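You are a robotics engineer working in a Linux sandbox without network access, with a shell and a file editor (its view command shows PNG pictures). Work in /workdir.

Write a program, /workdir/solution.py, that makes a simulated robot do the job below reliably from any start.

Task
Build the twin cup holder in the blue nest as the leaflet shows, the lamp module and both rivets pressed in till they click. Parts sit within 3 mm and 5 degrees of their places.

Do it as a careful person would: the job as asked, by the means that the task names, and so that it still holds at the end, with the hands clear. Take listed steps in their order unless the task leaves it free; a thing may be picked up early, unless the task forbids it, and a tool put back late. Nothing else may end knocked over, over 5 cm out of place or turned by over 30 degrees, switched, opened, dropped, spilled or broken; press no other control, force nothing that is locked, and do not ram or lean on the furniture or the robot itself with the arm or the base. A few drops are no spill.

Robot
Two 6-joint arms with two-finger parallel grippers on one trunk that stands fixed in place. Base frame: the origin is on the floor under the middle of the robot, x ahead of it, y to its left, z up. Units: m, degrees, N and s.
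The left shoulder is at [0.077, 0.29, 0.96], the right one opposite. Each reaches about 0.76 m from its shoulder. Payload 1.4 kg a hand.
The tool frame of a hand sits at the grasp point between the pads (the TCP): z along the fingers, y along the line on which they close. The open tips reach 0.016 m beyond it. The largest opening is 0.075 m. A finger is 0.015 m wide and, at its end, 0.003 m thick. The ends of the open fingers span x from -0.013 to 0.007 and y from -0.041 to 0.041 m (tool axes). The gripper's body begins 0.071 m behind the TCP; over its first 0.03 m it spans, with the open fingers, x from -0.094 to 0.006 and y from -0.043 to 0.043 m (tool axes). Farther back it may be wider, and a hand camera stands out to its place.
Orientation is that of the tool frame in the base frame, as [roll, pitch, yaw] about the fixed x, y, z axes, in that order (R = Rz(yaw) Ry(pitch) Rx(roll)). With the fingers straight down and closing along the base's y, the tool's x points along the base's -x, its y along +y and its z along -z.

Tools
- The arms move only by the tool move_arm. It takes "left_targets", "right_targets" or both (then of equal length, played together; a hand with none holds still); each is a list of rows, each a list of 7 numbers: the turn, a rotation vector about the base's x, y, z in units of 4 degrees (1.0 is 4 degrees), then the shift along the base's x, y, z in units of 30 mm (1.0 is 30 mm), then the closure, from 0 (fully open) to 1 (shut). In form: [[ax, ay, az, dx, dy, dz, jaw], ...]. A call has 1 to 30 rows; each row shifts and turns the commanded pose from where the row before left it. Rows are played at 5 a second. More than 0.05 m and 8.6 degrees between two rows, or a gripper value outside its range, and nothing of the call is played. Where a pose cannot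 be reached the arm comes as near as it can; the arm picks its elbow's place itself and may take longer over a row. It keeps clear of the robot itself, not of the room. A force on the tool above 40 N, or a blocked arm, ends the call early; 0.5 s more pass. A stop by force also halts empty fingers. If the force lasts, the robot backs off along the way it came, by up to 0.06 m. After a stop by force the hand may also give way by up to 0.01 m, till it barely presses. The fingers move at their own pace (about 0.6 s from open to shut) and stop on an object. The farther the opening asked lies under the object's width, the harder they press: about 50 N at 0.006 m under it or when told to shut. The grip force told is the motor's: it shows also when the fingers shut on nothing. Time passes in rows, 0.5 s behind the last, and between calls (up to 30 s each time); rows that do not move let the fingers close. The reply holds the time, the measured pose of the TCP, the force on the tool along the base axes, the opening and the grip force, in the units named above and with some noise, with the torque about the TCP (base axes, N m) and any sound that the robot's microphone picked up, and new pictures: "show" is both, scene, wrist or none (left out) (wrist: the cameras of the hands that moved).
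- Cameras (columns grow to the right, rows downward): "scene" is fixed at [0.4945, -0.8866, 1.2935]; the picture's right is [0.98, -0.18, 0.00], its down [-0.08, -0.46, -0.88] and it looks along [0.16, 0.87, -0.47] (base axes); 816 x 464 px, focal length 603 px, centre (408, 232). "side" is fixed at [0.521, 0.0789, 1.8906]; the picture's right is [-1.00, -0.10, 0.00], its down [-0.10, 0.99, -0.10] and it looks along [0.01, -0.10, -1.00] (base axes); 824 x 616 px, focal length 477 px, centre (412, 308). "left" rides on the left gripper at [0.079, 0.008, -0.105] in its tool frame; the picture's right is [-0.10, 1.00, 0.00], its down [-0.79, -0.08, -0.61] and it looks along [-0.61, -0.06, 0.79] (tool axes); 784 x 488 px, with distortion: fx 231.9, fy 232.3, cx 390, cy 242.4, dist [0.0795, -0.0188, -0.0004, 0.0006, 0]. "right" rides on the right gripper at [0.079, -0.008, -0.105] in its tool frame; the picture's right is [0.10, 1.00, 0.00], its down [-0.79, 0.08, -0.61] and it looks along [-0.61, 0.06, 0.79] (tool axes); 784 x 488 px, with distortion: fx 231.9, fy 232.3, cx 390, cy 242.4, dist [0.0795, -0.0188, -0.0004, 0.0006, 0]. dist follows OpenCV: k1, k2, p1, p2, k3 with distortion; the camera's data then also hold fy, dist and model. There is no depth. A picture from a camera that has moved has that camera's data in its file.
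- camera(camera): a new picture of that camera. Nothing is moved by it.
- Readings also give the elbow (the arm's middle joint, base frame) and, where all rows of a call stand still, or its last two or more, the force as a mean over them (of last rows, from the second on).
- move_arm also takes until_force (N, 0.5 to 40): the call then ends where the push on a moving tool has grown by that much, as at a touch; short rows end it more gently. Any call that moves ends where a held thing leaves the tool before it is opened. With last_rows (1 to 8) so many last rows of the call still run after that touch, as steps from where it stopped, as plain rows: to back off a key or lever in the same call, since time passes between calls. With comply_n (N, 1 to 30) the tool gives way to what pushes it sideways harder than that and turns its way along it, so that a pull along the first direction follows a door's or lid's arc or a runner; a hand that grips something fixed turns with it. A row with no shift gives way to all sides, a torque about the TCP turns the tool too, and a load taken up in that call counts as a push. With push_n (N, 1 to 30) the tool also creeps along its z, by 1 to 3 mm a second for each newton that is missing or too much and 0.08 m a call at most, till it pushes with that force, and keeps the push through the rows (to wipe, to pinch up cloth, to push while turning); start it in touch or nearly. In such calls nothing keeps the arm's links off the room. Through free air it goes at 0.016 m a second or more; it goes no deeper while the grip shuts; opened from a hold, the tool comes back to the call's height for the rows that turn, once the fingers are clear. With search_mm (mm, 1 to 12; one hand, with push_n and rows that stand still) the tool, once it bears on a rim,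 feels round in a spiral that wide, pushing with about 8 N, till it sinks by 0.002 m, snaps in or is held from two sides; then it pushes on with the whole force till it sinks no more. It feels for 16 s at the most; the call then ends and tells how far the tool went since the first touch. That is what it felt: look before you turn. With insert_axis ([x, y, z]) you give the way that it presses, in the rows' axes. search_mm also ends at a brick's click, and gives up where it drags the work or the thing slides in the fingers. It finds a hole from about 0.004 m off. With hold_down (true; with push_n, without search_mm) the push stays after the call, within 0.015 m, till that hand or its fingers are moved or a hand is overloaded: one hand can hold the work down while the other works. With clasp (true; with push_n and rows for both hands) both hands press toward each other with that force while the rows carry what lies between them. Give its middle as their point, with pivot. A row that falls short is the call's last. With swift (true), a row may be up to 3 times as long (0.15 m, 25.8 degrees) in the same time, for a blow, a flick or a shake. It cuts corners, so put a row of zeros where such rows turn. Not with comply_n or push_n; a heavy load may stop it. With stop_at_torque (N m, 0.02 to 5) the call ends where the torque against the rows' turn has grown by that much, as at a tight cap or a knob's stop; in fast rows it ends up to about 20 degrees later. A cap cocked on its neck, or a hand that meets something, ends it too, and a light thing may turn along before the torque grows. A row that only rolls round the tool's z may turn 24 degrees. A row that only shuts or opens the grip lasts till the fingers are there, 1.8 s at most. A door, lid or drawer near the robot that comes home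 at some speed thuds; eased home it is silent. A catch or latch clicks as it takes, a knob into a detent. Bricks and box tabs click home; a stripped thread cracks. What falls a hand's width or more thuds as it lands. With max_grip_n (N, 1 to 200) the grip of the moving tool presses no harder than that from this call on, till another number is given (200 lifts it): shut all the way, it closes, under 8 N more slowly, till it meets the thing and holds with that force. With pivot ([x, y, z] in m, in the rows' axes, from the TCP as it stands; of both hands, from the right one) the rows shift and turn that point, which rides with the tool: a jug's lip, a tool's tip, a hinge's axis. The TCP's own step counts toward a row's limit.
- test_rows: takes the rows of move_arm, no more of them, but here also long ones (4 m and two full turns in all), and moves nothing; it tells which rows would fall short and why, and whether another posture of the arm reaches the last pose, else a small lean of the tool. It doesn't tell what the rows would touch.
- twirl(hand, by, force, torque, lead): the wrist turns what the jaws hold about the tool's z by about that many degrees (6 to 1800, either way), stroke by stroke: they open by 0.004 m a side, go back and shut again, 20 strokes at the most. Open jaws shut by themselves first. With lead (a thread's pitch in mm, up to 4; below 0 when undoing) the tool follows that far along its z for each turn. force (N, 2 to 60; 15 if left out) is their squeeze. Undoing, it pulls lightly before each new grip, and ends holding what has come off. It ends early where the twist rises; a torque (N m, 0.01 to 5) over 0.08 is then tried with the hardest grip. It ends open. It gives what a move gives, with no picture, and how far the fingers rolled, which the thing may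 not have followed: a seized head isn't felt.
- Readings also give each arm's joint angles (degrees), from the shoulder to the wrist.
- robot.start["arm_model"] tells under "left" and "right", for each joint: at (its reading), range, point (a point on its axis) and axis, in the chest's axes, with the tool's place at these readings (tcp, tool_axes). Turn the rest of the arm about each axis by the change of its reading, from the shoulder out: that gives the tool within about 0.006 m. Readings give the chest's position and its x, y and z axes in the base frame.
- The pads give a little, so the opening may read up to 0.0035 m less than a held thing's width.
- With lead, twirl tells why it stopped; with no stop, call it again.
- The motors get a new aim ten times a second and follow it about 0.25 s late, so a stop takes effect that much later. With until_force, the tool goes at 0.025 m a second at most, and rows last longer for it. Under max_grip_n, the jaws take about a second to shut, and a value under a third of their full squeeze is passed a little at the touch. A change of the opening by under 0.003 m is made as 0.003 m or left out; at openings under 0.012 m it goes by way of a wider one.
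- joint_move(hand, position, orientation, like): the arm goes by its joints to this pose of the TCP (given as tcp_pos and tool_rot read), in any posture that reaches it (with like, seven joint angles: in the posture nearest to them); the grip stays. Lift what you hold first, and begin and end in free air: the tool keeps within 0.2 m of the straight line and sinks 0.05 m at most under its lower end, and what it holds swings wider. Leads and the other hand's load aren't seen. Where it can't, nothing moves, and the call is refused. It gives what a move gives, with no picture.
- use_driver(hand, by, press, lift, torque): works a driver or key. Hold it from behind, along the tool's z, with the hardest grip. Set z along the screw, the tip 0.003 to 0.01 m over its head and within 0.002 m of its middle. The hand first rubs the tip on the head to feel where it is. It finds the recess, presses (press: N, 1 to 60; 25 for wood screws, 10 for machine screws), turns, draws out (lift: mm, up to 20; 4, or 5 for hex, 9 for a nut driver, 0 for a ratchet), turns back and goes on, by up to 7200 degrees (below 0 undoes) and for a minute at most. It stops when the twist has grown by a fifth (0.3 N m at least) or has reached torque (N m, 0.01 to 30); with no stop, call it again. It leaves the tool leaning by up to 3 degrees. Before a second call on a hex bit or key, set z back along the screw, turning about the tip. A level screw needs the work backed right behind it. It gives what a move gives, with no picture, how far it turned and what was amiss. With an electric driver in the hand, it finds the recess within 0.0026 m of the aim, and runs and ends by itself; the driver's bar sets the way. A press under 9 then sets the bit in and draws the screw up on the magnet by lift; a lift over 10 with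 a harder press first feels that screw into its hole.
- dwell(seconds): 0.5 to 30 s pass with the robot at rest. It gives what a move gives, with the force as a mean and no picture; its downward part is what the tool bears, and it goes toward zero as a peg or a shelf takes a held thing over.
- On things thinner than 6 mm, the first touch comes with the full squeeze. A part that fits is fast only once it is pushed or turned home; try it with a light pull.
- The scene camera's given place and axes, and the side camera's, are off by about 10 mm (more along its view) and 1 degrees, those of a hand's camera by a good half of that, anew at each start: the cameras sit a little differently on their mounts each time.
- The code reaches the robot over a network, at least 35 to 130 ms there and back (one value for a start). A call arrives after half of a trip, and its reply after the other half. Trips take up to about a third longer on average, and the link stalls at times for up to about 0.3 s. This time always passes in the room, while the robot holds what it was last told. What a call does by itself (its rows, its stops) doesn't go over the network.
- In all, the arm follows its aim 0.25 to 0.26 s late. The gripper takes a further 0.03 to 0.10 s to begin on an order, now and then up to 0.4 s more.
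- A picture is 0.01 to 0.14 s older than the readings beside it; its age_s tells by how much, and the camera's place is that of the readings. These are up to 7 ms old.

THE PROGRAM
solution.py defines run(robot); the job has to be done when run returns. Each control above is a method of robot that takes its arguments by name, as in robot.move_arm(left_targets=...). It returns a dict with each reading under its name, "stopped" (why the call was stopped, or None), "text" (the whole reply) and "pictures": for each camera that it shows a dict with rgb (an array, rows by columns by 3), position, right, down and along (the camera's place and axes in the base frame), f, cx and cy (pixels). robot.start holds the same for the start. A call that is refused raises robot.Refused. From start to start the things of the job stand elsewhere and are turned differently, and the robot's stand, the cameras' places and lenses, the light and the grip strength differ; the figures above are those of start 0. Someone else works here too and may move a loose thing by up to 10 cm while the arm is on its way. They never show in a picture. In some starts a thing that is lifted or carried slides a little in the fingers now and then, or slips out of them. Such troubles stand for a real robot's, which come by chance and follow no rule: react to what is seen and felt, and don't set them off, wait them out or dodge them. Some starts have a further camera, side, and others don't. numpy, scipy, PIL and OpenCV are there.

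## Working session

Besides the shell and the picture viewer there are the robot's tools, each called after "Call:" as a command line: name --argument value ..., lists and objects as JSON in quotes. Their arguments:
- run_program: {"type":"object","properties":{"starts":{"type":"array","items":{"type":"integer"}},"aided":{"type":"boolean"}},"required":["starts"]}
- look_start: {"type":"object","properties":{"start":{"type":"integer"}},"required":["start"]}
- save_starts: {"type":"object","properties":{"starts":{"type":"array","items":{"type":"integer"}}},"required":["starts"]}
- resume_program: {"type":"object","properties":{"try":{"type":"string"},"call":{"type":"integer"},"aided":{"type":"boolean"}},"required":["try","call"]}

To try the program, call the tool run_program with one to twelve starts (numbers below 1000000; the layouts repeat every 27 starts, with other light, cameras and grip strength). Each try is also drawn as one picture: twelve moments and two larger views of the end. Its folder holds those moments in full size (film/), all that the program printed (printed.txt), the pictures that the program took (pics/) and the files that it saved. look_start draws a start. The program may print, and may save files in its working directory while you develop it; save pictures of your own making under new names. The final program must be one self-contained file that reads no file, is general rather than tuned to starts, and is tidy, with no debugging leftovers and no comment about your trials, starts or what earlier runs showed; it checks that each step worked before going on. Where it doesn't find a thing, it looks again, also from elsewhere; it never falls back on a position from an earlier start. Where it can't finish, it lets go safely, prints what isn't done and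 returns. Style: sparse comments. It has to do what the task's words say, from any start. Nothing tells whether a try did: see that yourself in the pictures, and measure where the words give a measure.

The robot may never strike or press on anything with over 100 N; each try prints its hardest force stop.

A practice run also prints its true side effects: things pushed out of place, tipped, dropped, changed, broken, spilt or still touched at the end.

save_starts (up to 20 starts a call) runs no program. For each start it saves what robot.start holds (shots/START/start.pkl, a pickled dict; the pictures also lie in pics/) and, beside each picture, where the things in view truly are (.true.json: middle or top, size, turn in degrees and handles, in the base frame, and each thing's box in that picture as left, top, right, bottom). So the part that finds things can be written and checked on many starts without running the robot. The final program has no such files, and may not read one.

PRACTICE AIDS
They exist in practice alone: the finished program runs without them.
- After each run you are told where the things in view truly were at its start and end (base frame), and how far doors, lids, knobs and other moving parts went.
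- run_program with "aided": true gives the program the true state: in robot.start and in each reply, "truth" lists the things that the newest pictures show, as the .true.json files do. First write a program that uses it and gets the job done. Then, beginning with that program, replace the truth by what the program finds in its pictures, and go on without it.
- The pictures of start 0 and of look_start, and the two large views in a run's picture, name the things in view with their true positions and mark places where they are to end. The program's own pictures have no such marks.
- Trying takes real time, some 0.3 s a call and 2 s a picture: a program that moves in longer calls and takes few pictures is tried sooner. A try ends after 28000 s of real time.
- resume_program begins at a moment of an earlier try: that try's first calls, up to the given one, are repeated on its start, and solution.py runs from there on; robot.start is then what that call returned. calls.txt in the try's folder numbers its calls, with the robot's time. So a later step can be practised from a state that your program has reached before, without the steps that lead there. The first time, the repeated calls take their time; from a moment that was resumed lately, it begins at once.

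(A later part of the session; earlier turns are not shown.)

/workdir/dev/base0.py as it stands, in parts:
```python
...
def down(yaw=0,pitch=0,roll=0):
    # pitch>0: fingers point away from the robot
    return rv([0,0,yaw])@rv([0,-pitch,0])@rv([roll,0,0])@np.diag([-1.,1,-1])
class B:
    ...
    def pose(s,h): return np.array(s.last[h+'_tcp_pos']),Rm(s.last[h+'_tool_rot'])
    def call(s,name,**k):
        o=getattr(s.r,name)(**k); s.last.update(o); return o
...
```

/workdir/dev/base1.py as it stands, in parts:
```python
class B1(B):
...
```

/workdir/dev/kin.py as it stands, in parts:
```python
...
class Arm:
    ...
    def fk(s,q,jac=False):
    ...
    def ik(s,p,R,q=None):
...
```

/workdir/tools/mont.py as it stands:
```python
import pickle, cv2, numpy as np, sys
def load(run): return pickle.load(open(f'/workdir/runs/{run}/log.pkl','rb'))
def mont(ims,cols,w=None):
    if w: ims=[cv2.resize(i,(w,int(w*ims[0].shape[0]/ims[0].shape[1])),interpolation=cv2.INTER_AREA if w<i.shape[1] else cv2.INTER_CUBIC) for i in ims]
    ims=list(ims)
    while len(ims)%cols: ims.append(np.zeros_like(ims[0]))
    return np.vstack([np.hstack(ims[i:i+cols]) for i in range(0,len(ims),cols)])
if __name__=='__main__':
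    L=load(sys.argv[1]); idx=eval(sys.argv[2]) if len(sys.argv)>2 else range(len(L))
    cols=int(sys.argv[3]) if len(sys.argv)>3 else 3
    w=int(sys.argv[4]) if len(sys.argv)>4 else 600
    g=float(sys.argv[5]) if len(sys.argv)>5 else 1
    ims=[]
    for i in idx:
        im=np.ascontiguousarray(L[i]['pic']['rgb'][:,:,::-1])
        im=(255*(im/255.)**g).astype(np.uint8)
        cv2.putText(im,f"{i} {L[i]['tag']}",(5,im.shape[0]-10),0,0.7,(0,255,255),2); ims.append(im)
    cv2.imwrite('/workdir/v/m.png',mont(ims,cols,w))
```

Call:
run_program --starts '[11]' --aided true

```text
start 11: the program ran to its end; ended at 321 s after 170 calls; force stops 0; side effects: none; picture: runs/005_start11/film.png
truly, at the start (base frame, m): assembly nest middle [0.534, -0.016, 0.749], turned -99.0 degrees; holder housing middle [0.576, 0.273, 0.798], turned -98.0 degrees; trim plate middle [0.597, -0.303, 0.773], turned -89.0 degrees; well mat middle [0.456, 0.379, 0.774], turned -98.0 degrees; light ring middle [0.44, 0.269, 0.773], turned -98.0 degrees; centring finger middle [0.365, 0.395, 0.774], turned -98.0 degrees; centring finger middle [0.358, 0.341, 0.774], turned -98.0 degrees; centring finger middle [0.35, 0.286, 0.774], turned -98.0 degrees; well mat middle [0.461, -0.219, 0.774], turned -89.0 degrees; light ring middle [0.463, -0.33, 0.773], turned -89.0 degrees; centring finger middle [0.369, -0.218, 0.774], turned -89.0 degrees; centring finger middle [0.37, -0.273, 0.774], turned -89.0 degrees; centring finger middle [0.371, -0.328, 0.774], turned -89.0 degrees; push rivet middle [0.428, 0.184, 0.758], turned -98.0 degrees; push rivet middle [0.465, -0.416, 0.758], turned -89.0 degrees; lamp module middle [0.379, -0.393, 0.761], turned -89.0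 degrees
truly, at the end (base frame, m): assembly nest middle [0.449, 0.004, 0.749], turned -94.0 degrees; holder housing middle [0.576, 0.273, 0.798], turned -98.0 degrees; trim plate middle [0.597, -0.303, 0.773], turned -89.0 degrees; well mat middle [0.456, 0.379, 0.774], turned -98.0 degrees; light ring middle [0.44, 0.269, 0.773], turned -98.0 degrees; centring finger middle [0.365, 0.395, 0.774], turned -98.0 degrees; centring finger middle [0.358, 0.341, 0.774], turned -98.0 degrees; centring finger middle [0.35, 0.286, 0.774], turned -98.0 degrees; well mat middle [0.461, -0.219, 0.774], turned -89.0 degrees; light ring middle [0.463, -0.33, 0.773], turned -89.0 degrees; centring finger middle [0.369, -0.218, 0.774], turned -89.0 degrees; centring finger middle [0.37, -0.273, 0.774], turned -89.0 degrees; centring finger middle [0.371, -0.328, 0.774], turned -89.0 degrees; push rivet middle [0.428, 0.184, 0.758], turned -98.0 degrees; push rivet middle [0.465, -0.416, 0.758], turned -89.0 degrees; lamp module middle [0.379, -0.393, 0.761], turned -89.0 degrees
  0.8 -0.3] F [3.7, -2.9, 0.0] q [ 30.7  58.3  57.   40.2 112.9  37.8]
left t 121.6 err [-1.1 -0.4 -4.6] [ 0.2  0.2 -0.1] F [1.4, -0.4, -0.2] q [ 46.6  60.   61.5  15.4 114.4 -53.2]
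left t 131.5 err [ 1.4 -0.5 11.5] [ 1.4 -0.6  0.2] F [4.0, 2.1, 1.1] q [-29.7   2.1  94.3  73.6  86.  -29.3]
right t 140.1 err [-2.6 -2.2  0.5] [-0.4  0.4 -0.3] F [-0.7, -0.2, 1.3] q [ 19.3  13.9 160.4 -50.8 128.8   5.8]
right t 145.9 err [-1.1 -1.  -1.5] [-0.4  0.7  0. ] F [-1.6, -0.5, 1.5] q [ 19.1  15.2 142.9 -24.5 128.5  -6. ]
right t 154.2 err [-0.5 -0.3 -1.2] [ 0.2  0.2 -0.2] F [-4.0, -0.2, -0.3] q [ 0.6 39.9 87.8 52.2 88.7 15.9]
right t 162.3 err [-1.8  1.6 -2. ] [ 0.3 -0.1  0.5] F [-0.2, -1.5, 1.9] q [  2.5  13.6 138.7 -11.1  64.6 -34.6]
right t 169.2 err [-1.2  0.5  0.2] [-0.   0.3  0.3] F [-1.8, 0.3, 1.4] q [  6.4  16.1 120.8  29.8  57.9 -86.1]
right t 179.7 err [-2.5  0.3 -2.8] [ 0.1  0.4 -0.2] F [-0.8, 0.8, 2.5] q [-23.2  12.5 164.9 -59.2  98.4   5.7]
right t 189.2 err [ 2.   0.2 -0.2] [0.2 0.3 0.1] F [0.0, -0.4, 0.3] q [-19.7  44.7  80.   55.2  89.9   5.9]
right t 198.1 err [-0.9  0.4 -0.7] [ 0.2 -0.2 -0.2] F [-0.3, 0.0, 2.0] q [-31.4  34.8 103.6  45.   32.5 -91. ]
right t 207.8 err [-3.3 -0.1 -2.7] [-0.   0.1 -0.2] F [-4.3, -0.4, 0.8] q [ -5.3  20.5 129.3 -13.3 103.6   9.9]
right t 216.2 err [ 0.6 -0.3 -0.6] [ 0.1  0.5 -0.4] F [1.7, -0.4, 1.7] q [-16.7  51.   68.7  59.7  89.1  49.7]
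right t 229.2 err [-3.   1.8 -4.2] [0.1 0.1 0.1] F [-3.8, 2.1, 0.9] q [ -12.5   24.8  121.7   18.3   35.9 -106.1]
right t 243.0 err [-0.9 -0.7 -2.3] [ 0.1  0.2 -0.2] F [-0.9, -0.1, 1.5] q [ -1.7  31.  105.6  32.7 130.3  86.9]
right t 253.5 err [-4.4  1.6 -2.6] [0.  0.2 0.6] F [-3.3, -1.6, 2.0] q [ 18.9  21.2 131.6 -18.3  81.4  -8.8]
right t 262.1 err [-0.3 -0.4  0.2] [-0.2  0.4  0.3] F [0.8, 0.9, 1.4] q [ 21.2  58.2  54.9  66.5  90.4 -34.7]
right t 274.4 err [-3.5 -2.6 -5. ] [-0.3  0.3 -0.4] F [-2.5, -1.2, 0.6] q [ 19.3  29.7 110.3  23.3 137.9 104.3]
right t 287.6 err [-1.3  0.4 -3.5] [0.1 0.  0.2] F [0.9, -2.3, 0.6] q [-23.2  37.1 101.6  31.6  36.7 -84.8]
right t 296.9 err [ 2.5 -0.2  6.3] [-0.1 -1.  -0.3] F [-0.4, -0.5, 1.7] q [ -0.7  36.6 109.  -23.5  91.2   3.8]
right t 307.1 err [0.7 0.4 0.6] [0.1 0.2 0.1] F [-1.5, -0.4, 0.9] q [ 14.7  57.   56.3  59.   95.7 -79.2]
right t 314.3 err [-3.4  0.3 -3.6] [0.1 0.3 0.2] F [-5.1, 0.8, 0.5] q [ -3.7  49.2  73.8  37.3  53.4 -91.3]
right t 321.3 err [ 6.2 -1.5 12.6] [-1.2 -0.8  1.1] F [3.4, -1.8, 2.4] q [-29.8   3.2  93.   74.   85.5 -30.6]
```

```bash
cd /workdir; python3 tools/mont.py 005_start11 "range(15)" 3 640 0.55
```

```text
(no output)
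```

View /workdir/v/m.png

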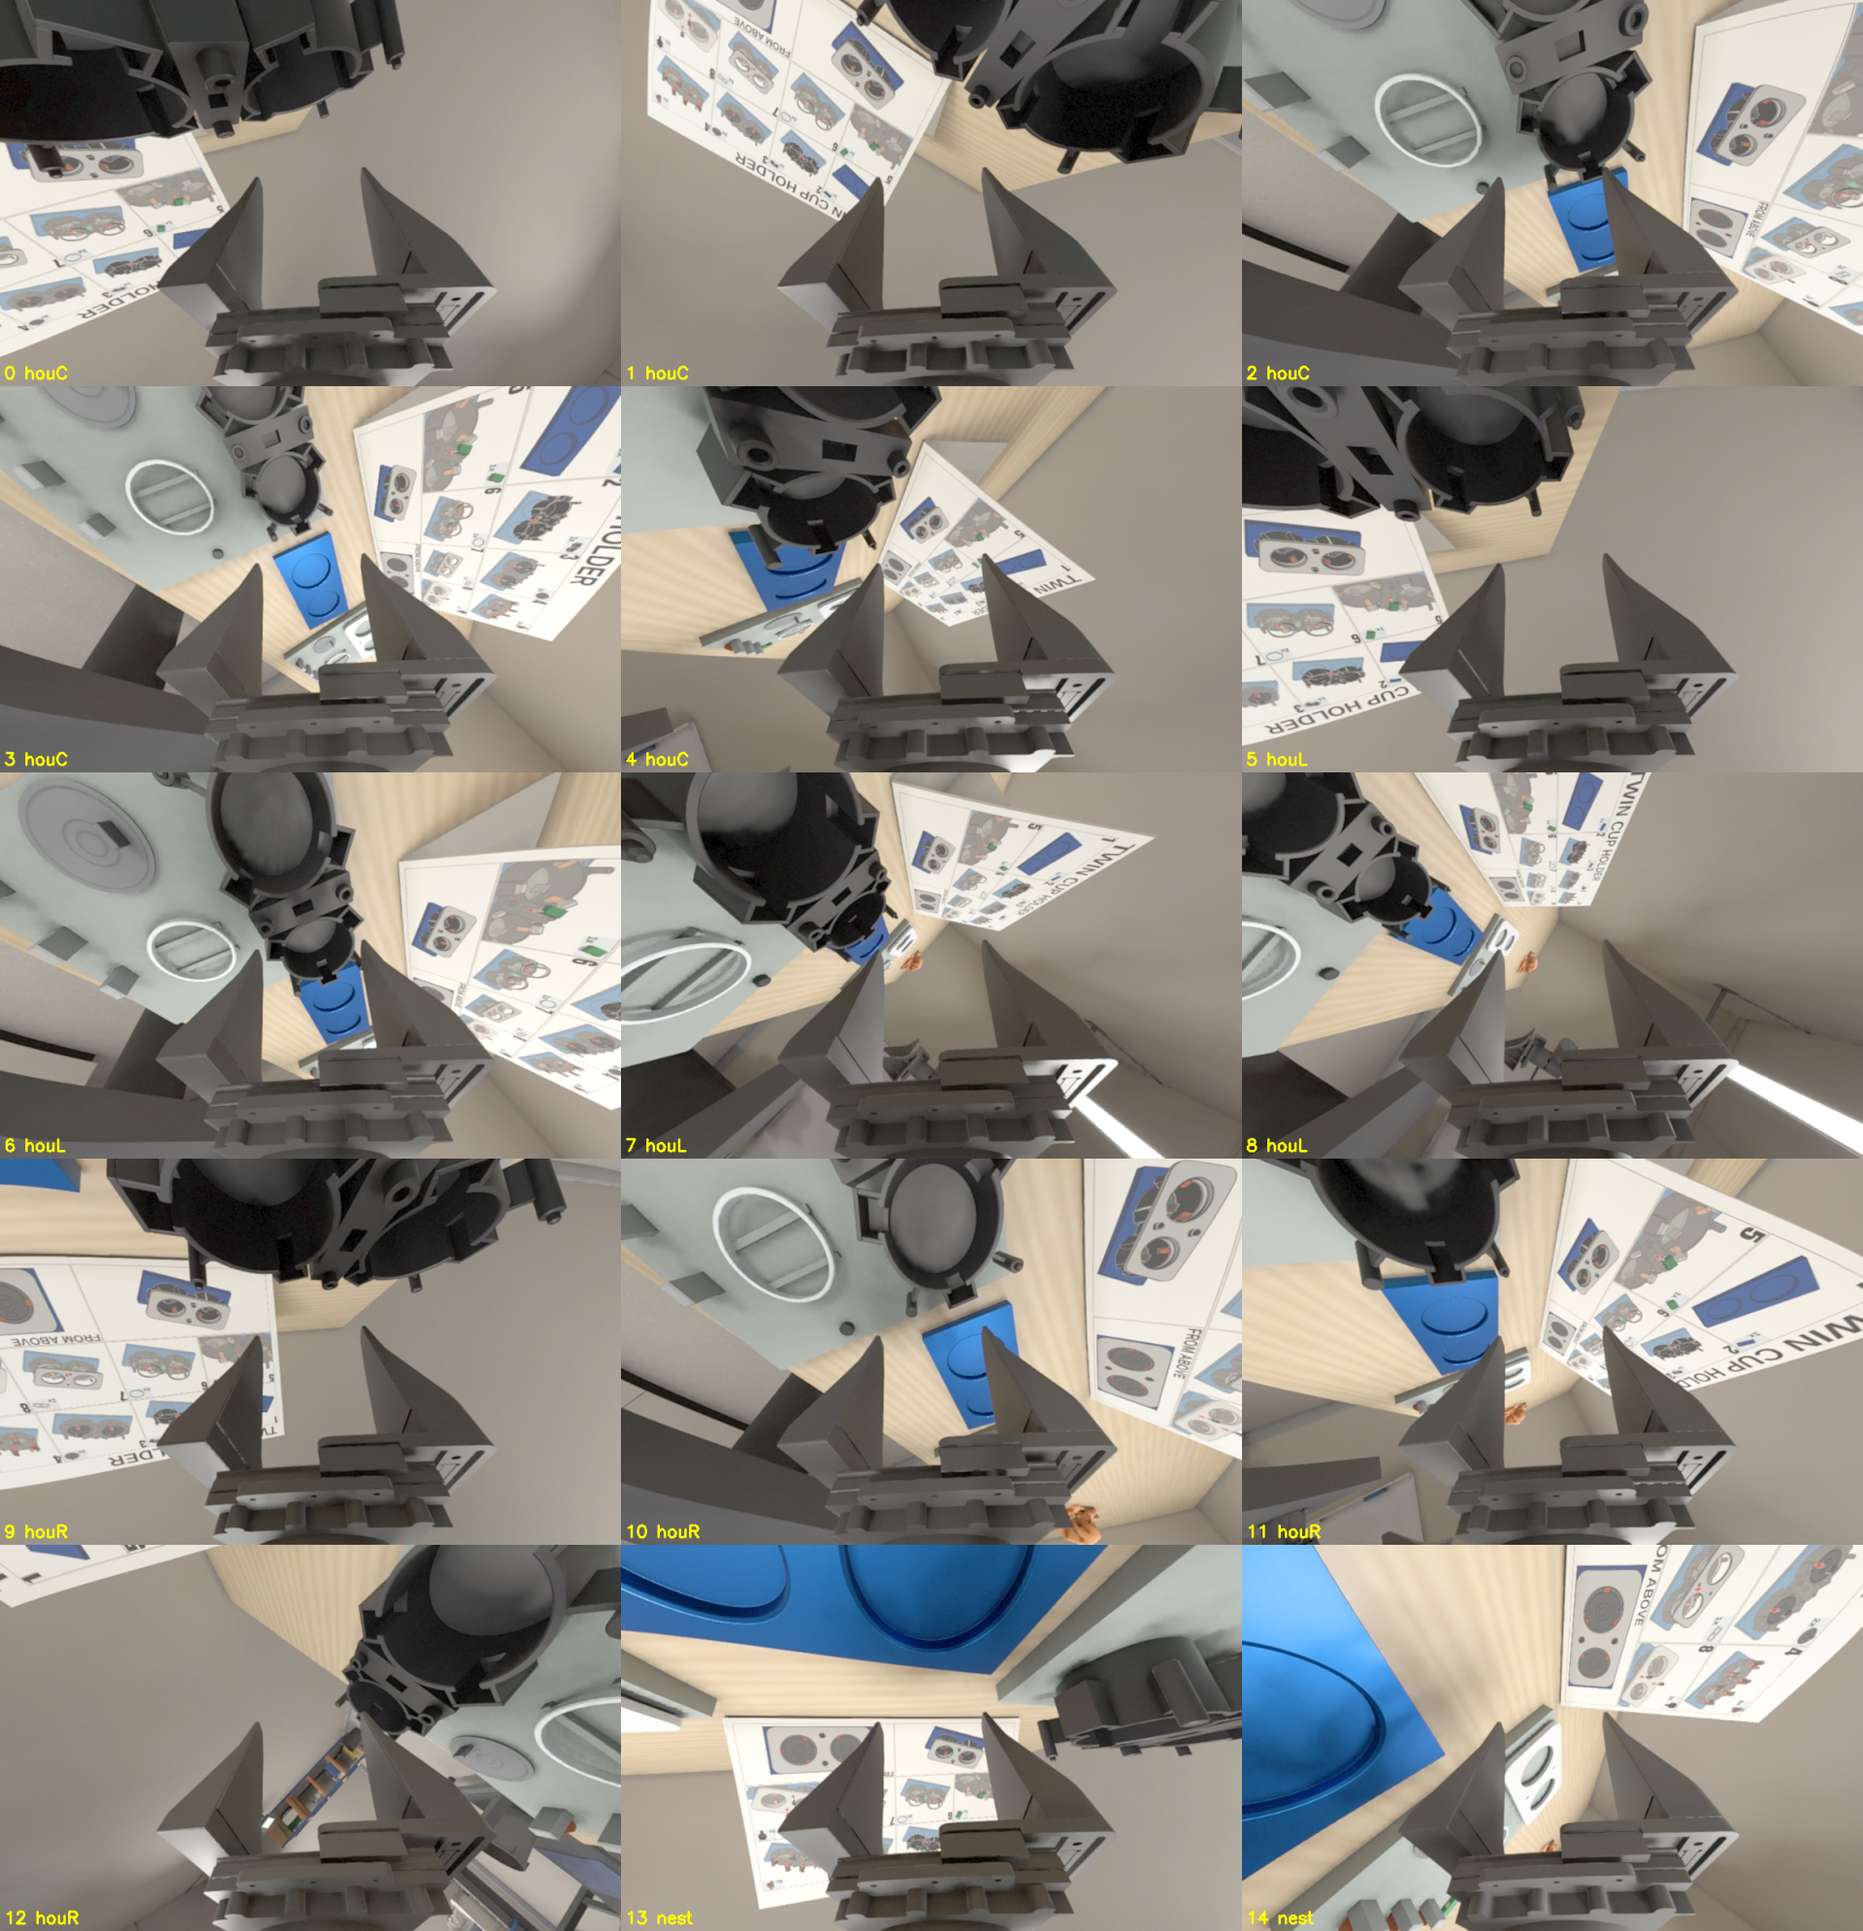

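```bash
cd /workdir; python3 - <<'E'
import sys; sys.path.insert(0,'tools')
from mont import *
L=load('005_start11')
ims=[]
for i in range(15,34):
    im=np.ascontiguousarray(L[i]['pic']['rgb'][:230,100:700,::-1]);im=(255*(im/255.)**0.8).astype(np.uint8)
    cv2.putText(im,f"{i} {L[i]['tag']}",(5,im.shape[0]-10),0,0.7,(0,255,255),2); ims.append(im)
cv2.imwrite('v/m.png',mont(ims,3))
E
```

```text
(no output)
```

View /workdir/v/m.png

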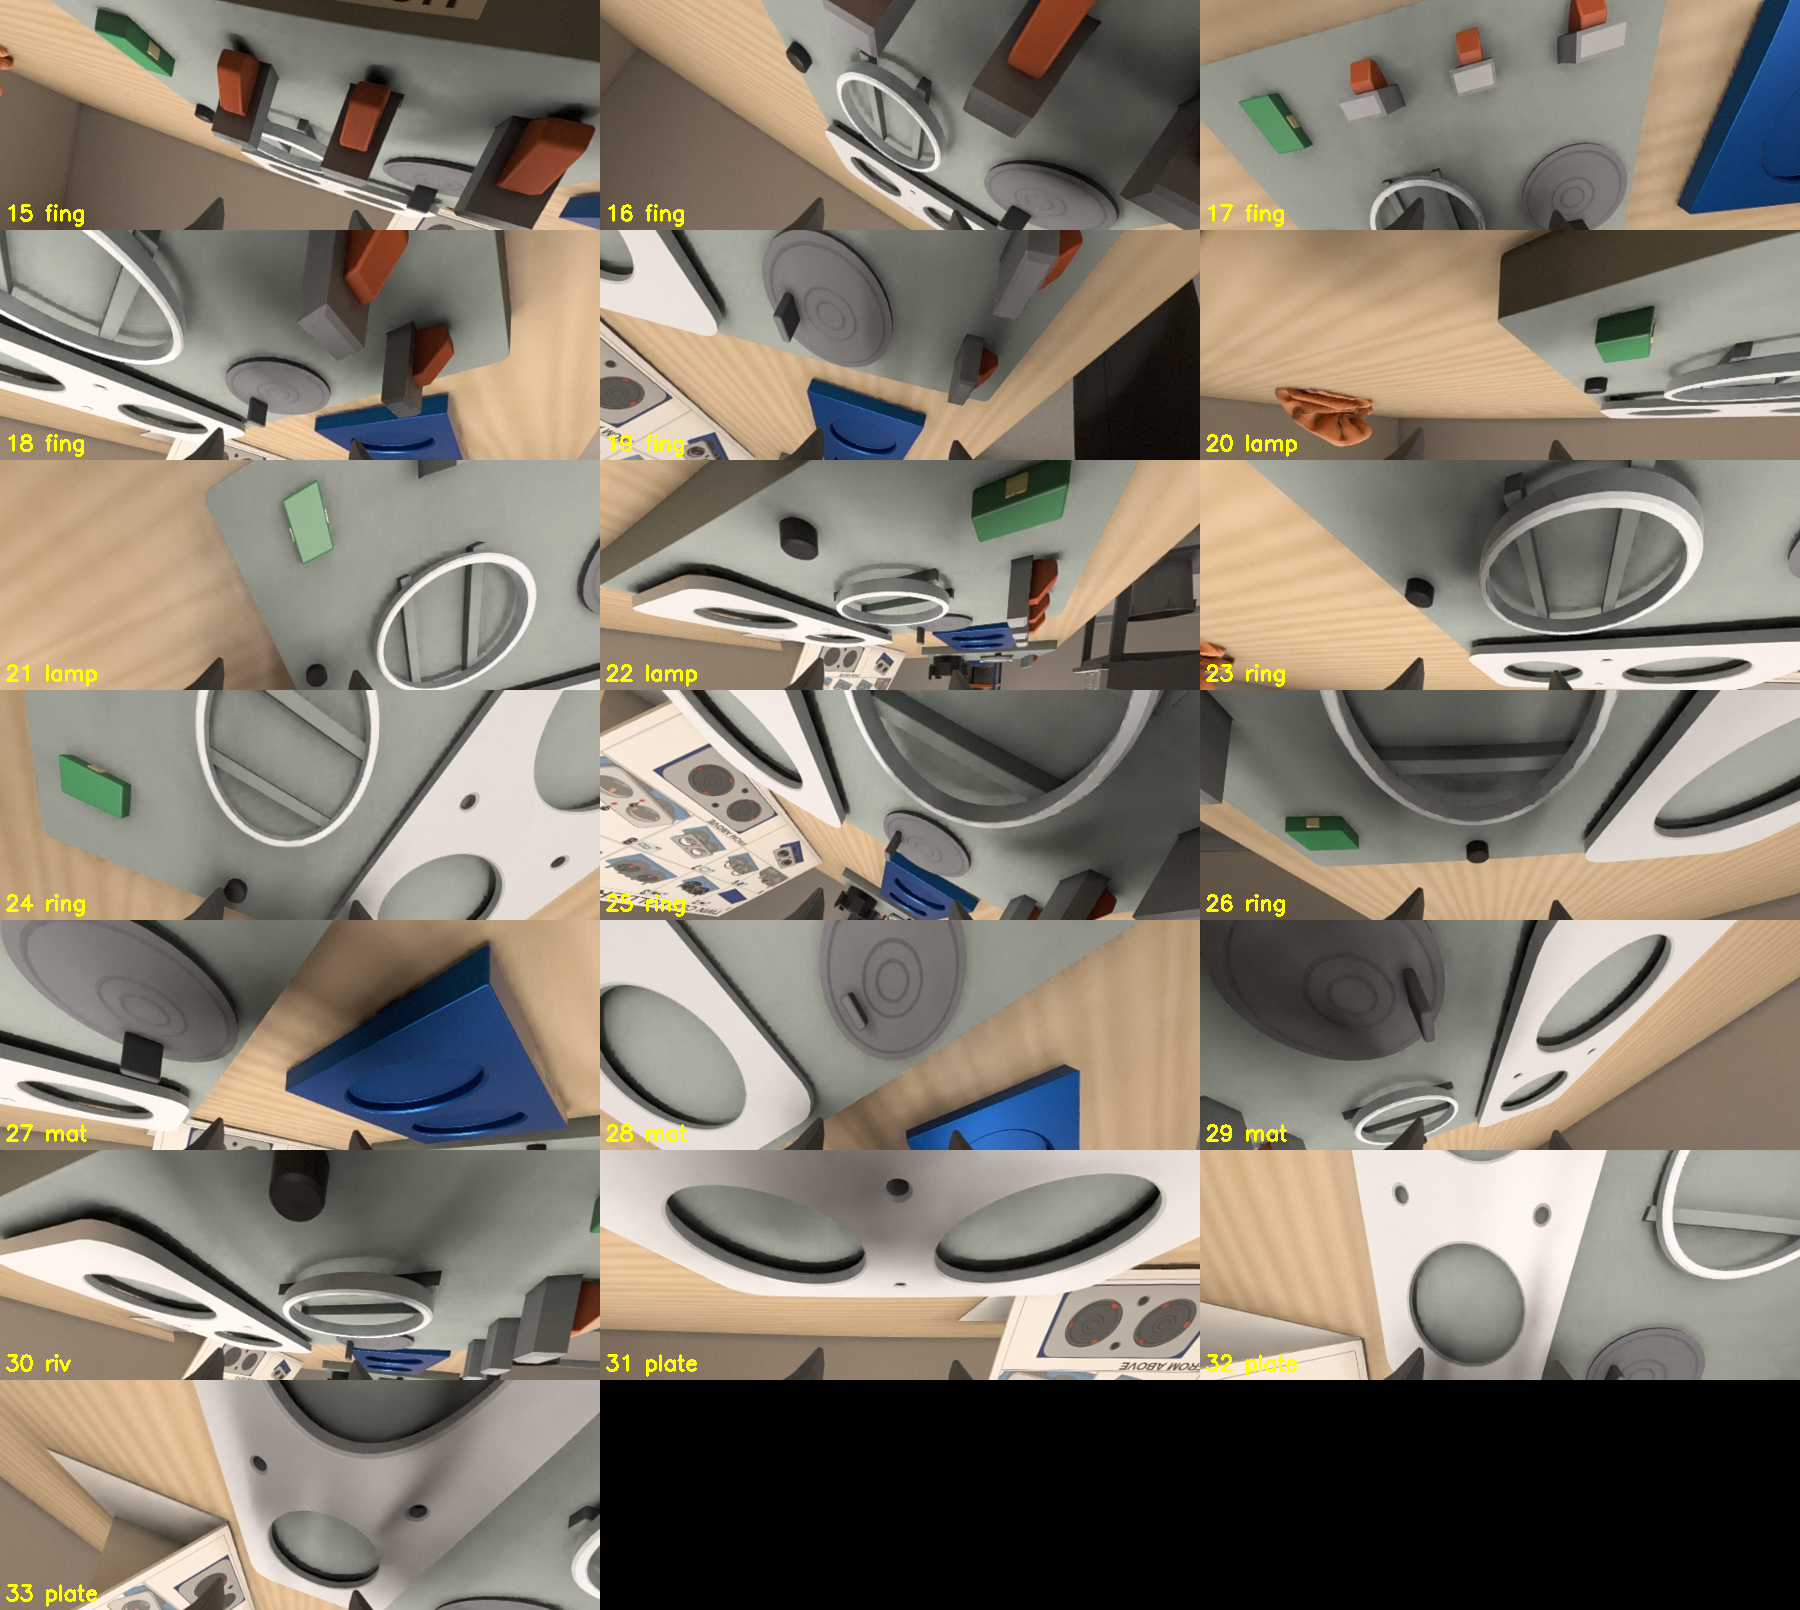

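```bash
cd /workdir
cat > dev/ex4.py <<'E'
def run(robot):
    b=B1(robot)
    h='right';A=b.arm[h]
    cmd=[*b.pose(h)]
    rec=[]
    def send(qs,hold=0,**k):
        rows=[]
        for q in qs:
            p,R=A.fk(q)
            rows.append([float(x) for x in list(np.degrees(Rot.from_matrix(R@cmd[1].T).as_rotvec())/4)+list((p-cmd[0])/0.03)+[0]])
            cmd[0],cmd[1]=p,R
        o=b.call('move_arm',right_targets=rows+[[0.]*7]*hold,**k)
        rec.append(dict(qc=qs[-1],read={k:v for k,v in o.items() if k not in('pictures','text','truth')}))
        return o
    q0=b.q(h)
    q1,e=A.ik(np.array([0.5,-0.1,0.87]),down(25,25),q0)
    send([q0+(q1-q0)*t for t in np.linspace(0,1,25)[1:]],2)
    for i in range(4):
        o=b.call('dwell',seconds=1);print(b.q(h)-q1.round(1),o['right_tcp_pos'])
    print(o['text'])
    for j in range(6):
        seq=list(np.arange(0.25,2.6,0.25))+list(np.arange(2.25,-2.6,-0.25))+list(np.arange(-2.25,0.1,0.25))
        s=''
        for a in seq:
            q=q1.copy();q[j]+=a
            send([q]);s+='%.1f '%(b.q(h)-q1)[j]
        print(j,s,(b.q(h)-q1).round(1))
    pickle.dump(rec,open('rec.pkl','wb'))
E
cat dev/base0.py dev/kin.py dev/base1.py dev/ex4.py > solution.py
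```

```text
(no output)
```

Call:
run_program --starts '[0]'

```text
start 0: the program ran to its end; ended at 198 s after 245 calls; force stops 0; side effects: none; picture: runs/006_start0/film.png
truly, at the start (base frame, m): assembly nest middle [0.648, 0.032, 0.749], turned -94.0 degrees; holder housing middle [0.686, 0.341, 0.798], turned -91.0 degrees; trim plate middle [0.688, -0.251, 0.773], turned -92.0 degrees; well mat middle [0.553, 0.429, 0.774], turned -91.0 degrees; light ring middle [0.552, 0.318, 0.773], turned -91.0 degrees; centring finger middle [0.461, 0.433, 0.774], turned -91.0 degrees; centring finger middle [0.46, 0.378, 0.774], turned -91.0 degrees; centring finger middle [0.46, 0.323, 0.774], turned -91.0 degrees; well mat middle [0.557, -0.159, 0.774], turned -92.0 degrees; light ring middle [0.553, -0.27, 0.773], turned -92.0 degrees; centring finger middle [0.465, -0.153, 0.774], turned -92.0 degrees; centring finger middle [0.463, -0.208, 0.774], turned -92.0 degrees; centring finger middle [0.461, -0.263, 0.774], turned -92.0 degrees; push rivet middle [0.551, 0.232, 0.758], turned -91.0 degrees; push rivet middle [0.55, -0.356, 0.758], turned -92.0 degrees; lamp module middle [0.465, -0.328, 0.761], turned -92.0 degrees
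truly, at the end (base frame, m): assembly nest middle [0.648, 0.032, 0.749], turned -94.0 degrees; holder housing middle [0.686, 0.341, 0.798], turned -91.0 degrees; trim plate middle [0.688, -0.251, 0.773], turned -92.0 degrees; well mat middle [0.553, 0.429, 0.774], turned -91.0 degrees; light ring middle [0.552, 0.318, 0.773], turned -91.0 degrees; centring finger middle [0.461, 0.433, 0.774], turned -91.0 degrees; centring finger middle [0.46, 0.378, 0.774], turned -91.0 degrees; centring finger middle [0.46, 0.323, 0.774], turned -91.0 degrees; well mat middle [0.557, -0.159, 0.774], turned -92.0 degrees; light ring middle [0.553, -0.27, 0.773], turned -92.0 degrees; centring finger middle [0.465, -0.153, 0.774], turned -92.0 degrees; centring finger middle [0.463, -0.208, 0.774], turned -92.0 degrees; centring finger middle [0.461, -0.263, 0.774], turned -92.0 degrees; push rivet middle [0.551, 0.232, 0.758], turned -91.0 degrees; push rivet middle [0.55, -0.356, 0.758], turned -92.0 degrees; lamp module middle [0.465, -0.328, 0.761], turned -92.0 degrees
[ 0.  -1.2  0.6  0.7  0.3 -0.4] [0.4966, -0.1029, 0.8751]
[ 0.  -1.2  0.6  0.7  0.3 -0.4] [0.4966, -0.1029, 0.8751]
[ 0.  -1.2  0.6  0.7  0.3 -0.4] [0.4966, -0.1028, 0.875]
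[ 0.  -1.2  0.5  0.7  0.3 -0.4] [0.4967, -0.1027, 0.875]
time: 12.1
left_tcp_pos: [0.3052, 0.141, 0.9603]
left_tool_rot: [179.9, 0.9, 179.7]
left_ft_force: [-0.1, -0.8, -0.4]
left_mean force: [0.07, -0.03, -0.02]
left_torque: [-0.02, 0.0, 0.02]
left_finger_gap: 0.075
left_grip_force: 0.1
left_joint angles: [29.1, 12.1, 0.0, 95.5, 71.7, 90.5, 28.8]
left_elbow: [0.1258, 0.2631, 1.2178]
right_tcp_pos: [0.4967, -0.1027, 0.875]
right_tool_rot: [-179.6, 24.8, -154.6]
right_ft_force: [-2.1, -1.4, 0.8]
right_mean force: [-2.71, -1.52, 0.39]
right_torque: [-0.05, 0.02, 0.07]
right_finger_gap: 0.075
right_grip_force: 0.1
right_joint angles: [24.4, 35.6, 0.0, 82.5, 37.0, 90.0, -0.9]
right_elbow: [0.2181, -0.228, 1.175]
chest position: [0.0001, -0.0001, 0.9597]
chest axes: [[1.0, 0.0, 0.0], [0.0, 1.0, 0.0], [0.0, 0.0, 1.0]]
0 -0.0 0.2 0.4 0.7 1.0 1.3 1.5 1.7 1.8 1.9 1.9 1.8 1.7 1.6 1.5 1.2 0.9 0.6 0.5 0.2 -0.0 -0.3 -0.7 -0.8 -1.0 -1.3 -1.5 -1.7 -2.0 -2.4 -2.3 -2.1 -2.0 -1.9 -1.8 -1.4 -1.2 -0.8 -0.7 -0.4  [-0.4 -0.5  0.   0.   0.1 -0.2]
1 -0.5 -0.5 -0.2 0.0 0.0 0.6 0.6 0.9 1.0 1.4 1.3 1.3 1.3 1.3 1.3 1.2 1.2 1.2 1.2 1.2 0.8 0.8 0.6 0.3 0.3 -0.5 -0.6 -0.7 -0.9 -1.0 -1.0 -1.0 -1.0 -1.0 -1.0 -0.9 -0.9 -1.0 -1.0 -0.8  [-0.1 -0.8  0.2  0.2  0.1 -0.2]
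2 0.2 0.3 0.3 0.4 0.9 1.0 2.0 2.0 2.0 2.1 2.1 2.0 2.0 2.0 1.7 1.3 1.1 0.7 0.5 0.4 0.3 -0.3 -0.4 -0.9 -1.3 -1.3 -1.3 -1.9 -1.9 -2.0 -2.1 -2.0 -2.1 -2.0 -1.3 -1.1 -0.6 -0.6 -0.5 -0.5  [-0.1 -0.4 -0.5  0.   0.1 -0.2]
3 0.0 0.0 0.3 0.3 0.6 0.7 0.8 1.3 1.6 1.6 1.6 1.7 1.4 1.4 1.4 1.4 1.3 0.9 0.9 0.5 0.5 0.3 0.3 0.0 -0.5 -0.5 -1.2 -1.3 -1.5 -2.0 -2.0 -2.0 -2.0 -1.8 -1.8 -1.4 -1.4 -1.1 -1.0 -0.9  [-0.2 -0.4  0.  -0.9 -0.  -0.2]
4 0.1 0.2 0.1 0.8 0.7 1.1 1.0 1.4 1.6 1.9 1.9 1.9 1.7 1.7 1.6 1.7 1.2 1.2 0.9 0.5 0.5 0.2 -0.1 -0.4 -0.7 -0.7 -1.0 -1.3 -1.7 -2.0 -2.0 -1.9 -1.9 -1.7 -1.7 -1.5 -1.1 -0.9 -0.7 -0.7  [-0.1 -0.3  0.2  0.  -0.7 -0.1]
5 -0.1 0.1 0.3 0.4 0.5 1.1 1.1 1.4 1.4 2.0 2.0 1.9 1.9 1.6 1.6 1.4 1.2 0.9 0.6 0.3 0.1 -0.1 -0.4 -0.8 -1.1 -1.3 -1.6 -1.8 -2.1 -2.3 -2.3 -2.3 -2.1 -2.1 -1.9 -1.8 -1.2 -1.1 -1.1 -0.5  [-0.  -0.2 -0.2  0.2 -0.1 -0.5]
```

```bash
cd /workdir; head -8 runs/006*/printed.txt
```

```text
[ 0.  -1.2  0.6  0.7  0.3 -0.4] [0.4966, -0.1029, 0.8751]
[ 0.  -1.2  0.6  0.7  0.3 -0.4] [0.4966, -0.1029, 0.8751]
[ 0.  -1.2  0.6  0.7  0.3 -0.4] [0.4966, -0.1028, 0.875]
[ 0.  -1.2  0.5  0.7  0.3 -0.4] [0.4967, -0.1027, 0.875]
time: 12.1
left_tcp_pos: [0.3052, 0.141, 0.9603]
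left_tool_rot: [179.9, 0.9, 179.7]
left_ft_force: [-0.1, -0.8, -0.4]
```

```bash
cd /workdir; cat > dev/base2.py <<'E'
class J(B1):
    """joint-space commanding with tracked command"""
    def __init__(s,robot):
        B1.__init__(s,robot); s.cmd={h:list(s.pose(h)) for h in s.arm}; s.rec=[]; s.qc={h:s.q(h) for h in s.arm}
    def qf(s,h):
        A=s.arm[h];q=s.q(h);p,R=s.pose(h)
        pp,RR,Jm,_=A.fk(q,True)
        W=np.r_[[1/1e-4]*3,[1/np.radians(.04)]*3]
        e=np.r_[p-pp,Rot.from_matrix(R@RR.T).as_rotvec()]*W
        M=np.vstack([Jm*W[:,None]*np.pi/180,np.eye(6)/.04])
        return q+np.linalg.lstsq(M,np.r_[e,np.zeros(6)],rcond=None)[0]
    def rows(s,h,qs,hold=0):
        rows=[];cmd=s.cmd[h]
        for q in qs:
            p,R=s.arm[h].fk(q)
            rows.append([float(x) for x in list(np.degrees(Rot.from_matrix(R@cmd[1].T).as_rotvec())/4)+list((p-cmd[0])/0.03)+[s.jaw[h]]])
            cmd[0],cmd[1]=p,R
        s.qc[h]=np.array(qs[-1])
        return rows+[[0.]*6+[s.jaw[h]]]*hold
    def send(s,h,qs,hold=0,tag='',**k):
        rows=s.rows(h,qs,hold)
        while rows:
            o=s.call('move_arm',**{h+'_targets':rows[:30]},**k);rows=rows[30:]
        s.rec.append(dict(h=h,tag=tag,qs=np.array(qs),q=s.qf(h),read={k:v for k,v in o.items() if k not in('pictures','text','truth')}))
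        if o['stopped']:
            print('STOP',o['stopped']); s.cmd[h]=list(s.pose(h)); s.qc[h]=s.qf(h)
        return o
    def line(s,h,q1,n=None,**k):
        q0=s.qc[h]
        n=n or int(max(2,np.abs(q1-q0).max()/4))
        return s.send(h,[q0+(q1-q0)*t for t in np.linspace(0,1,n+1)[1:]],**k)
E
cat > dev/ex5.py <<'E'
def run(robot):
    b=J(robot);np.set_printoptions(precision=2,suppress=True,linewidth=150)
    h='right';A=b.arm[h];rng=np.random.default_rng(0)
    q1,e=A.ik(np.array([0.5,-0.1,0.87]),down(25,25),b.q(h))
    b.line(h,q1,hold=1)
    D=np.array([.5,1.3,.6,.8,.6,.4])
    mode=int(round(robot.start['left_tcp_pos'][1]*1e4))
    def rep(tag,f,n=8):
        E=[];P=[]
        for i in range(n):
            qt=q1+rng.uniform(-1,1,6)
            f(qt);E.append(b.qf(h)-qt);P.append((b.pose(h)[0]-A.fk(qt)[0])*1000)
        print(tag,'mean',np.mean(E,0),'sd',np.std(E,0),'tcp mean',np.mean(P,0),'sd',np.std(P,0),'t',b.last['time'])
    sg=np.array([1,1,-1,-1,1,1])
    def appr(prof): return lambda qt:b.send(h,[qt-sg*a for a in prof],tag='appr')
    def dith(prof): return lambda qt:b.send(h,[qt+sg*D*a for a in prof],tag='dith')
    if mode<1200:
        rep('appr fast',appr([3,5,5,2.5,0]))
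        rep('appr mid',appr([3,5,4,3,2,1,0]))
        rep('appr slow',appr([3,4,4,3.5,3,2.5,2,1.5,1,.5,0]))
        rep('appr ease',appr([3,5,5,3,1.5,.6,.2,0]))
    elif mode<2000:
        rep('dith1',dith([3,-2.7,2.4,-2.1,1.8,-1.5,1.2,-.9,.6,0]))
        rep('dith2',dith([2,2,-1.75,-1.75,1.5,1.5,-1.25,-1.25,1,1,-.75,-.75,0]))
        rep('dith3',dith([a*(-1)**i for i,a in enumerate(np.linspace(3,.5,20))]+[0]))
    else:
        for amp in(1.0,1.5,2.0,2.5,3.0):
            M=[]
            for i in range(8):
                q0=b.qf(h);s=sg*(1 if i%4<2 else -1)
                b.send(h,[q0+s*D*amp,q0],tag='pulse');M.append((b.qf(h)-q0)*s)
            print('pulse',amp,np.mean(M,0),np.std(M,0))
    pickle.dump(b.rec,open('rec.pkl','wb'))
E
cat dev/base0.py dev/kin.py dev/base1.py dev/base2.py dev/ex5.py > solution.py
```

```text
(no output)
```

Call:
run_program --starts '[0,1,2]'

```text
start 0: the program ran to its end; ended at 88 s after 25 calls; force stops 0; side effects: none; picture: runs/007_start0/film.png
truly, at the start (base frame, m): assembly nest middle [0.648, 0.032, 0.749], turned -94.0 degrees; holder housing middle [0.686, 0.341, 0.798], turned -91.0 degrees; trim plate middle [0.688, -0.251, 0.773], turned -92.0 degrees; well mat middle [0.553, 0.429, 0.774], turned -91.0 degrees; light ring middle [0.552, 0.318, 0.773], turned -91.0 degrees; centring finger middle [0.461, 0.433, 0.774], turned -91.0 degrees; centring finger middle [0.46, 0.378, 0.774], turned -91.0 degrees; centring finger middle [0.46, 0.323, 0.774], turned -91.0 degrees; well mat middle [0.557, -0.159, 0.774], turned -92.0 degrees; light ring middle [0.553, -0.27, 0.773], turned -92.0 degrees; centring finger middle [0.465, -0.153, 0.774], turned -92.0 degrees; centring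 finger middle [0.463, -0.208, 0.774], turned -92.0 degrees; centring finger middle [0.461, -0.263, 0.774], turned -92.0 degrees; push rivet middle [0.551, 0.232, 0.758], turned -91.0 degrees; push rivet middle [0.55, -0.356, 0.758], turned -92.0 degrees; lamp module middle [0.465, -0.328, 0.761], turned -92.0 degrees
truly, at the end (base frame, m): assembly nest middle [0.648, 0.032, 0.749], turned -94.0 degrees; holder housing middle [0.686, 0.341, 0.798], turned -91.0 degrees; trim plate middle [0.688, -0.251, 0.773], turned -92.0 degrees; well mat middle [0.553, 0.429, 0.774], turned -91.0 degrees; light ring middle [0.552, 0.318, 0.773], turned -91.0 degrees; centring finger middle [0.461, 0.433, 0.774], turned -91.0 degrees; centring finger middle [0.46, 0.378, 0.774], turned -91.0 degrees; centring finger middle [0.46, 0.323, 0.774], turned -91.0 degrees; well mat middle [0.557, -0.159, 0.774], turned -92.0 degrees; light ring middle [0.553, -0.27, 0.773], turned -92.0 degrees; centring finger middle [0.465, -0.153, 0.774], turned -92.0 degrees; centring finger middle [0.463, -0.208, 0.774], turned -92.0 degrees; centring finger middle [0.461, -0.263, 0.774], turned -92.0 degrees; push rivet middle [0.551, 0.232, 0.758], turned -91.0 degrees; push rivet middle [0.55, -0.356, 0.758], turned -92.0 degrees; lamp module middle [0.465, -0.328, 0.761], turned -92.0 degrees
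dith1 mean [ 0.04  0.01  0.44 -0.24  0.01 -0.03] sd [0.08 0.32 0.55 0.22 0.1  0.09] tcp mean [-1.36 -0.3  -2.18] sd [1.85 0.92 1.03] t 24.4
dith2 mean [ 0.01 -0.01  0.26 -0.01 -0.09 -0.14] sd [0.12 0.35 0.31 0.27 0.14 0.15] tcp mean [-1.32 -0.37 -1.31] sd [0.69 0.87 1.67] t 49.8
dith3 mean [ 0.06  0.1   0.16 -0.12 -0.12  0.02] sd [0.07 0.17 0.37 0.27 0.06 0.08] tcp mean [-0.89  0.55 -1.53] sd [0.9  0.84 1.47] t 88.0

start 1: the program ran to its end; ended at 70 s after 33 calls; force stops 0; side effects: none; picture: runs/007_start1/film.png
truly, at the start (base frame, m): assembly nest middle [0.598, -0.003, 0.749], turned -72.0 degrees; holder housing middle [0.629, 0.295, 0.798], turned -93.0 degrees; trim plate middle [0.617, -0.311, 0.773], turned -90.0 degrees; well mat middle [0.5, 0.389, 0.774], turned -93.0 degrees; light ring middle [0.494, 0.279, 0.773], turned -93.0 degrees; centring finger middle [0.408, 0.398, 0.774], turned -93.0 degrees; centring finger middle [0.405, 0.343, 0.774], turned -93.0 degrees; centring finger middle [0.402, 0.288, 0.774], turned -93.0 degrees; well mat middle [0.483, -0.225, 0.774], turned -90.0 degrees; light ring middle [0.483, -0.336, 0.773], turned -90.0 degrees; centring finger middle [0.391, -0.222, 0.774], turned -90.0 degrees; centring finger middle [0.391, -0.277, 0.774], turned -90.0 degrees; centring finger middle [0.391, -0.332, 0.774], turned -90.0 degrees; push rivet middle [0.489, 0.193, 0.758], turned -93.0 degrees; push rivet middle [0.484, -0.422, 0.758], turned -90.0 degrees; lamp module middle [0.397, -0.397, 0.761], turned -90.0 degrees
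truly, at the end (base frame, m): assembly nest middle [0.598, -0.003, 0.749], turned -72.0 degrees; holder housing middle [0.629, 0.295, 0.798], turned -93.0 degrees; trim plate middle [0.617, -0.311, 0.773], turned -90.0 degrees; well mat middle [0.5, 0.389, 0.774], turned -93.0 degrees; light ring middle [0.494, 0.279, 0.773], turned -93.0 degrees; centring finger middle [0.408, 0.398, 0.774], turned -93.0 degrees; centring finger middle [0.405, 0.343, 0.774], turned -93.0 degrees; centring finger middle [0.402, 0.288, 0.774], turned -93.0 degrees; well mat middle [0.483, -0.225, 0.774], turned -90.0 degrees; light ring middle [0.483, -0.336, 0.773], turned -90.0 degrees; centring finger middle [0.391, -0.222, 0.774], turned -90.0 degrees; centring finger middle [0.391, -0.277, 0.774], turned -90.0 degrees; centring finger middle [0.391, -0.332, 0.774], turned -90.0 degrees; push rivet middle [0.489, 0.193, 0.758], turned -93.0 degrees; push rivet middle [0.484, -0.422, 0.758], turned -90.0 degrees; lamp module middle [0.397, -0.397, 0.761], turned -90.0 degrees
appr fast mean [-0.17 -0.69  0.45  0.53 -0.57 -0.54] sd [0.13 0.2  0.28 0.22 0.18 0.17] tcp mean [-3.08 -1.63  2.63] sd [1.01 0.56 0.94] t 15.5
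appr mid mean [-0.19 -0.66  0.43  0.54 -0.57 -0.4 ] sd [0.07 0.21 0.34 0.21 0.13 0.15] tcp mean [-3.06 -1.64  2.44] sd [0.93 0.92 0.75] t 31.1
appr slow mean [-0.26 -0.74  0.49  0.51 -0.54 -0.61] sd [0.03 0.13 0.22 0.22 0.08 0.13] tcp mean [-2.77 -2.46  2.79] sd [0.54 0.44 0.61] t 53.1
appr ease mean [-0.27 -0.65  0.45  0.67 -0.51 -0.59] sd [0.09 0.11 0.19 0.18 0.11 0.15] tcp mean [-3.23 -2.82  2.14] sd [0.36 0.82 0.41] t 70.3

start 2: the program ran to its end; ended at 45 s after 41 calls; force stops 0; side effects: none; picture: runs/007_start2/film.png
truly, at the start (base frame, m): assembly nest middle [0.681, 0.002, 0.749], turned -106.0 degrees; holder housing middle [0.689, 0.289, 0.798], turned -90.0 degrees; trim plate middle [0.691, -0.325, 0.773], turned -96.0 degrees; well mat middle [0.555, 0.376, 0.774], turned -90.0 degrees; light ring middle [0.555, 0.265, 0.773], turned -90.0 degrees; centring finger middle [0.463, 0.38, 0.774], turned -90.0 degrees; centring finger middle [0.462, 0.325, 0.774], turned -90.0 degrees; centring finger middle [0.462, 0.27, 0.774], turned -90.0 degrees; well mat middle [0.567, -0.224, 0.774], turned -96.0 degrees; light ring middle [0.555, -0.335, 0.773], turned -96.0 degrees; centring finger middle [0.475, -0.212, 0.774], turned -96.0 degrees; centring finger middle [0.47, -0.267, 0.774], turned -96.0 degrees; centring finger middle [0.464, -0.321, 0.774], turned -96.0 degrees; push rivet middle [0.554, 0.179, 0.758], turned -90.0 degrees; push rivet middle [0.546, -0.42, 0.758], turned -96.0 degrees; lamp module middle [0.463, -0.387, 0.761], turned -96.0 degrees
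truly, at the end (base frame, m): assembly nest middle [0.681, 0.002, 0.749], turned -106.0 degrees; holder housing middle [0.689, 0.289, 0.798], turned -90.0 degrees; trim plate middle [0.691, -0.325, 0.773], turned -96.0 degrees; well mat middle [0.555, 0.376, 0.774], turned -90.0 degrees; light ring middle [0.555, 0.265, 0.773], turned -90.0 degrees; centring finger middle [0.463, 0.38, 0.774], turned -90.0 degrees; centring finger middle [0.462, 0.325, 0.774], turned -90.0 degrees; centring finger middle [0.462, 0.27, 0.774], turned -90.0 degrees; well mat middle [0.567, -0.224, 0.774], turned -96.0 degrees; light ring middle [0.555, -0.335, 0.773], turned -96.0 degrees; centring finger middle [0.475, -0.212, 0.774], turned -96.0 degrees; centring finger middle [0.47, -0.267, 0.774], turned -96.0 degrees; centring finger middle [0.464, -0.321, 0.774], turned -96.0 degrees; push rivet middle [0.554, 0.179, 0.758], turned -90.0 degrees; push rivet middle [0.546, -0.42, 0.758], turned -96.0 degrees; lamp module middle [0.463, -0.387, 0.761], turned -96.0 degrees
pulse 1.0 [-0.06  0.06  0.05  0.06  0.03 -0.04] [0.05 0.08 0.06 0.09 0.07 0.03]
pulse 1.5 [0.08 0.26 0.13 0.19 0.2  0.  ] [0.07 0.12 0.1  0.12 0.08 0.04]
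pulse 2.0 [0.07 0.74 0.27 0.33 0.14 0.06] [0.05 0.31 0.29 0.18 0.14 0.07]
pulse 2.5 [0.23 0.99 0.45 0.41 0.2  0.17] [0.06 0.27 0.29 0.33 0.17 0.09]
pulse 3.0 [0.35 1.19 0.64 0.27 0.3  0.2 ] [0.09 0.23 0.55 0.27 0.14 0.12]
```

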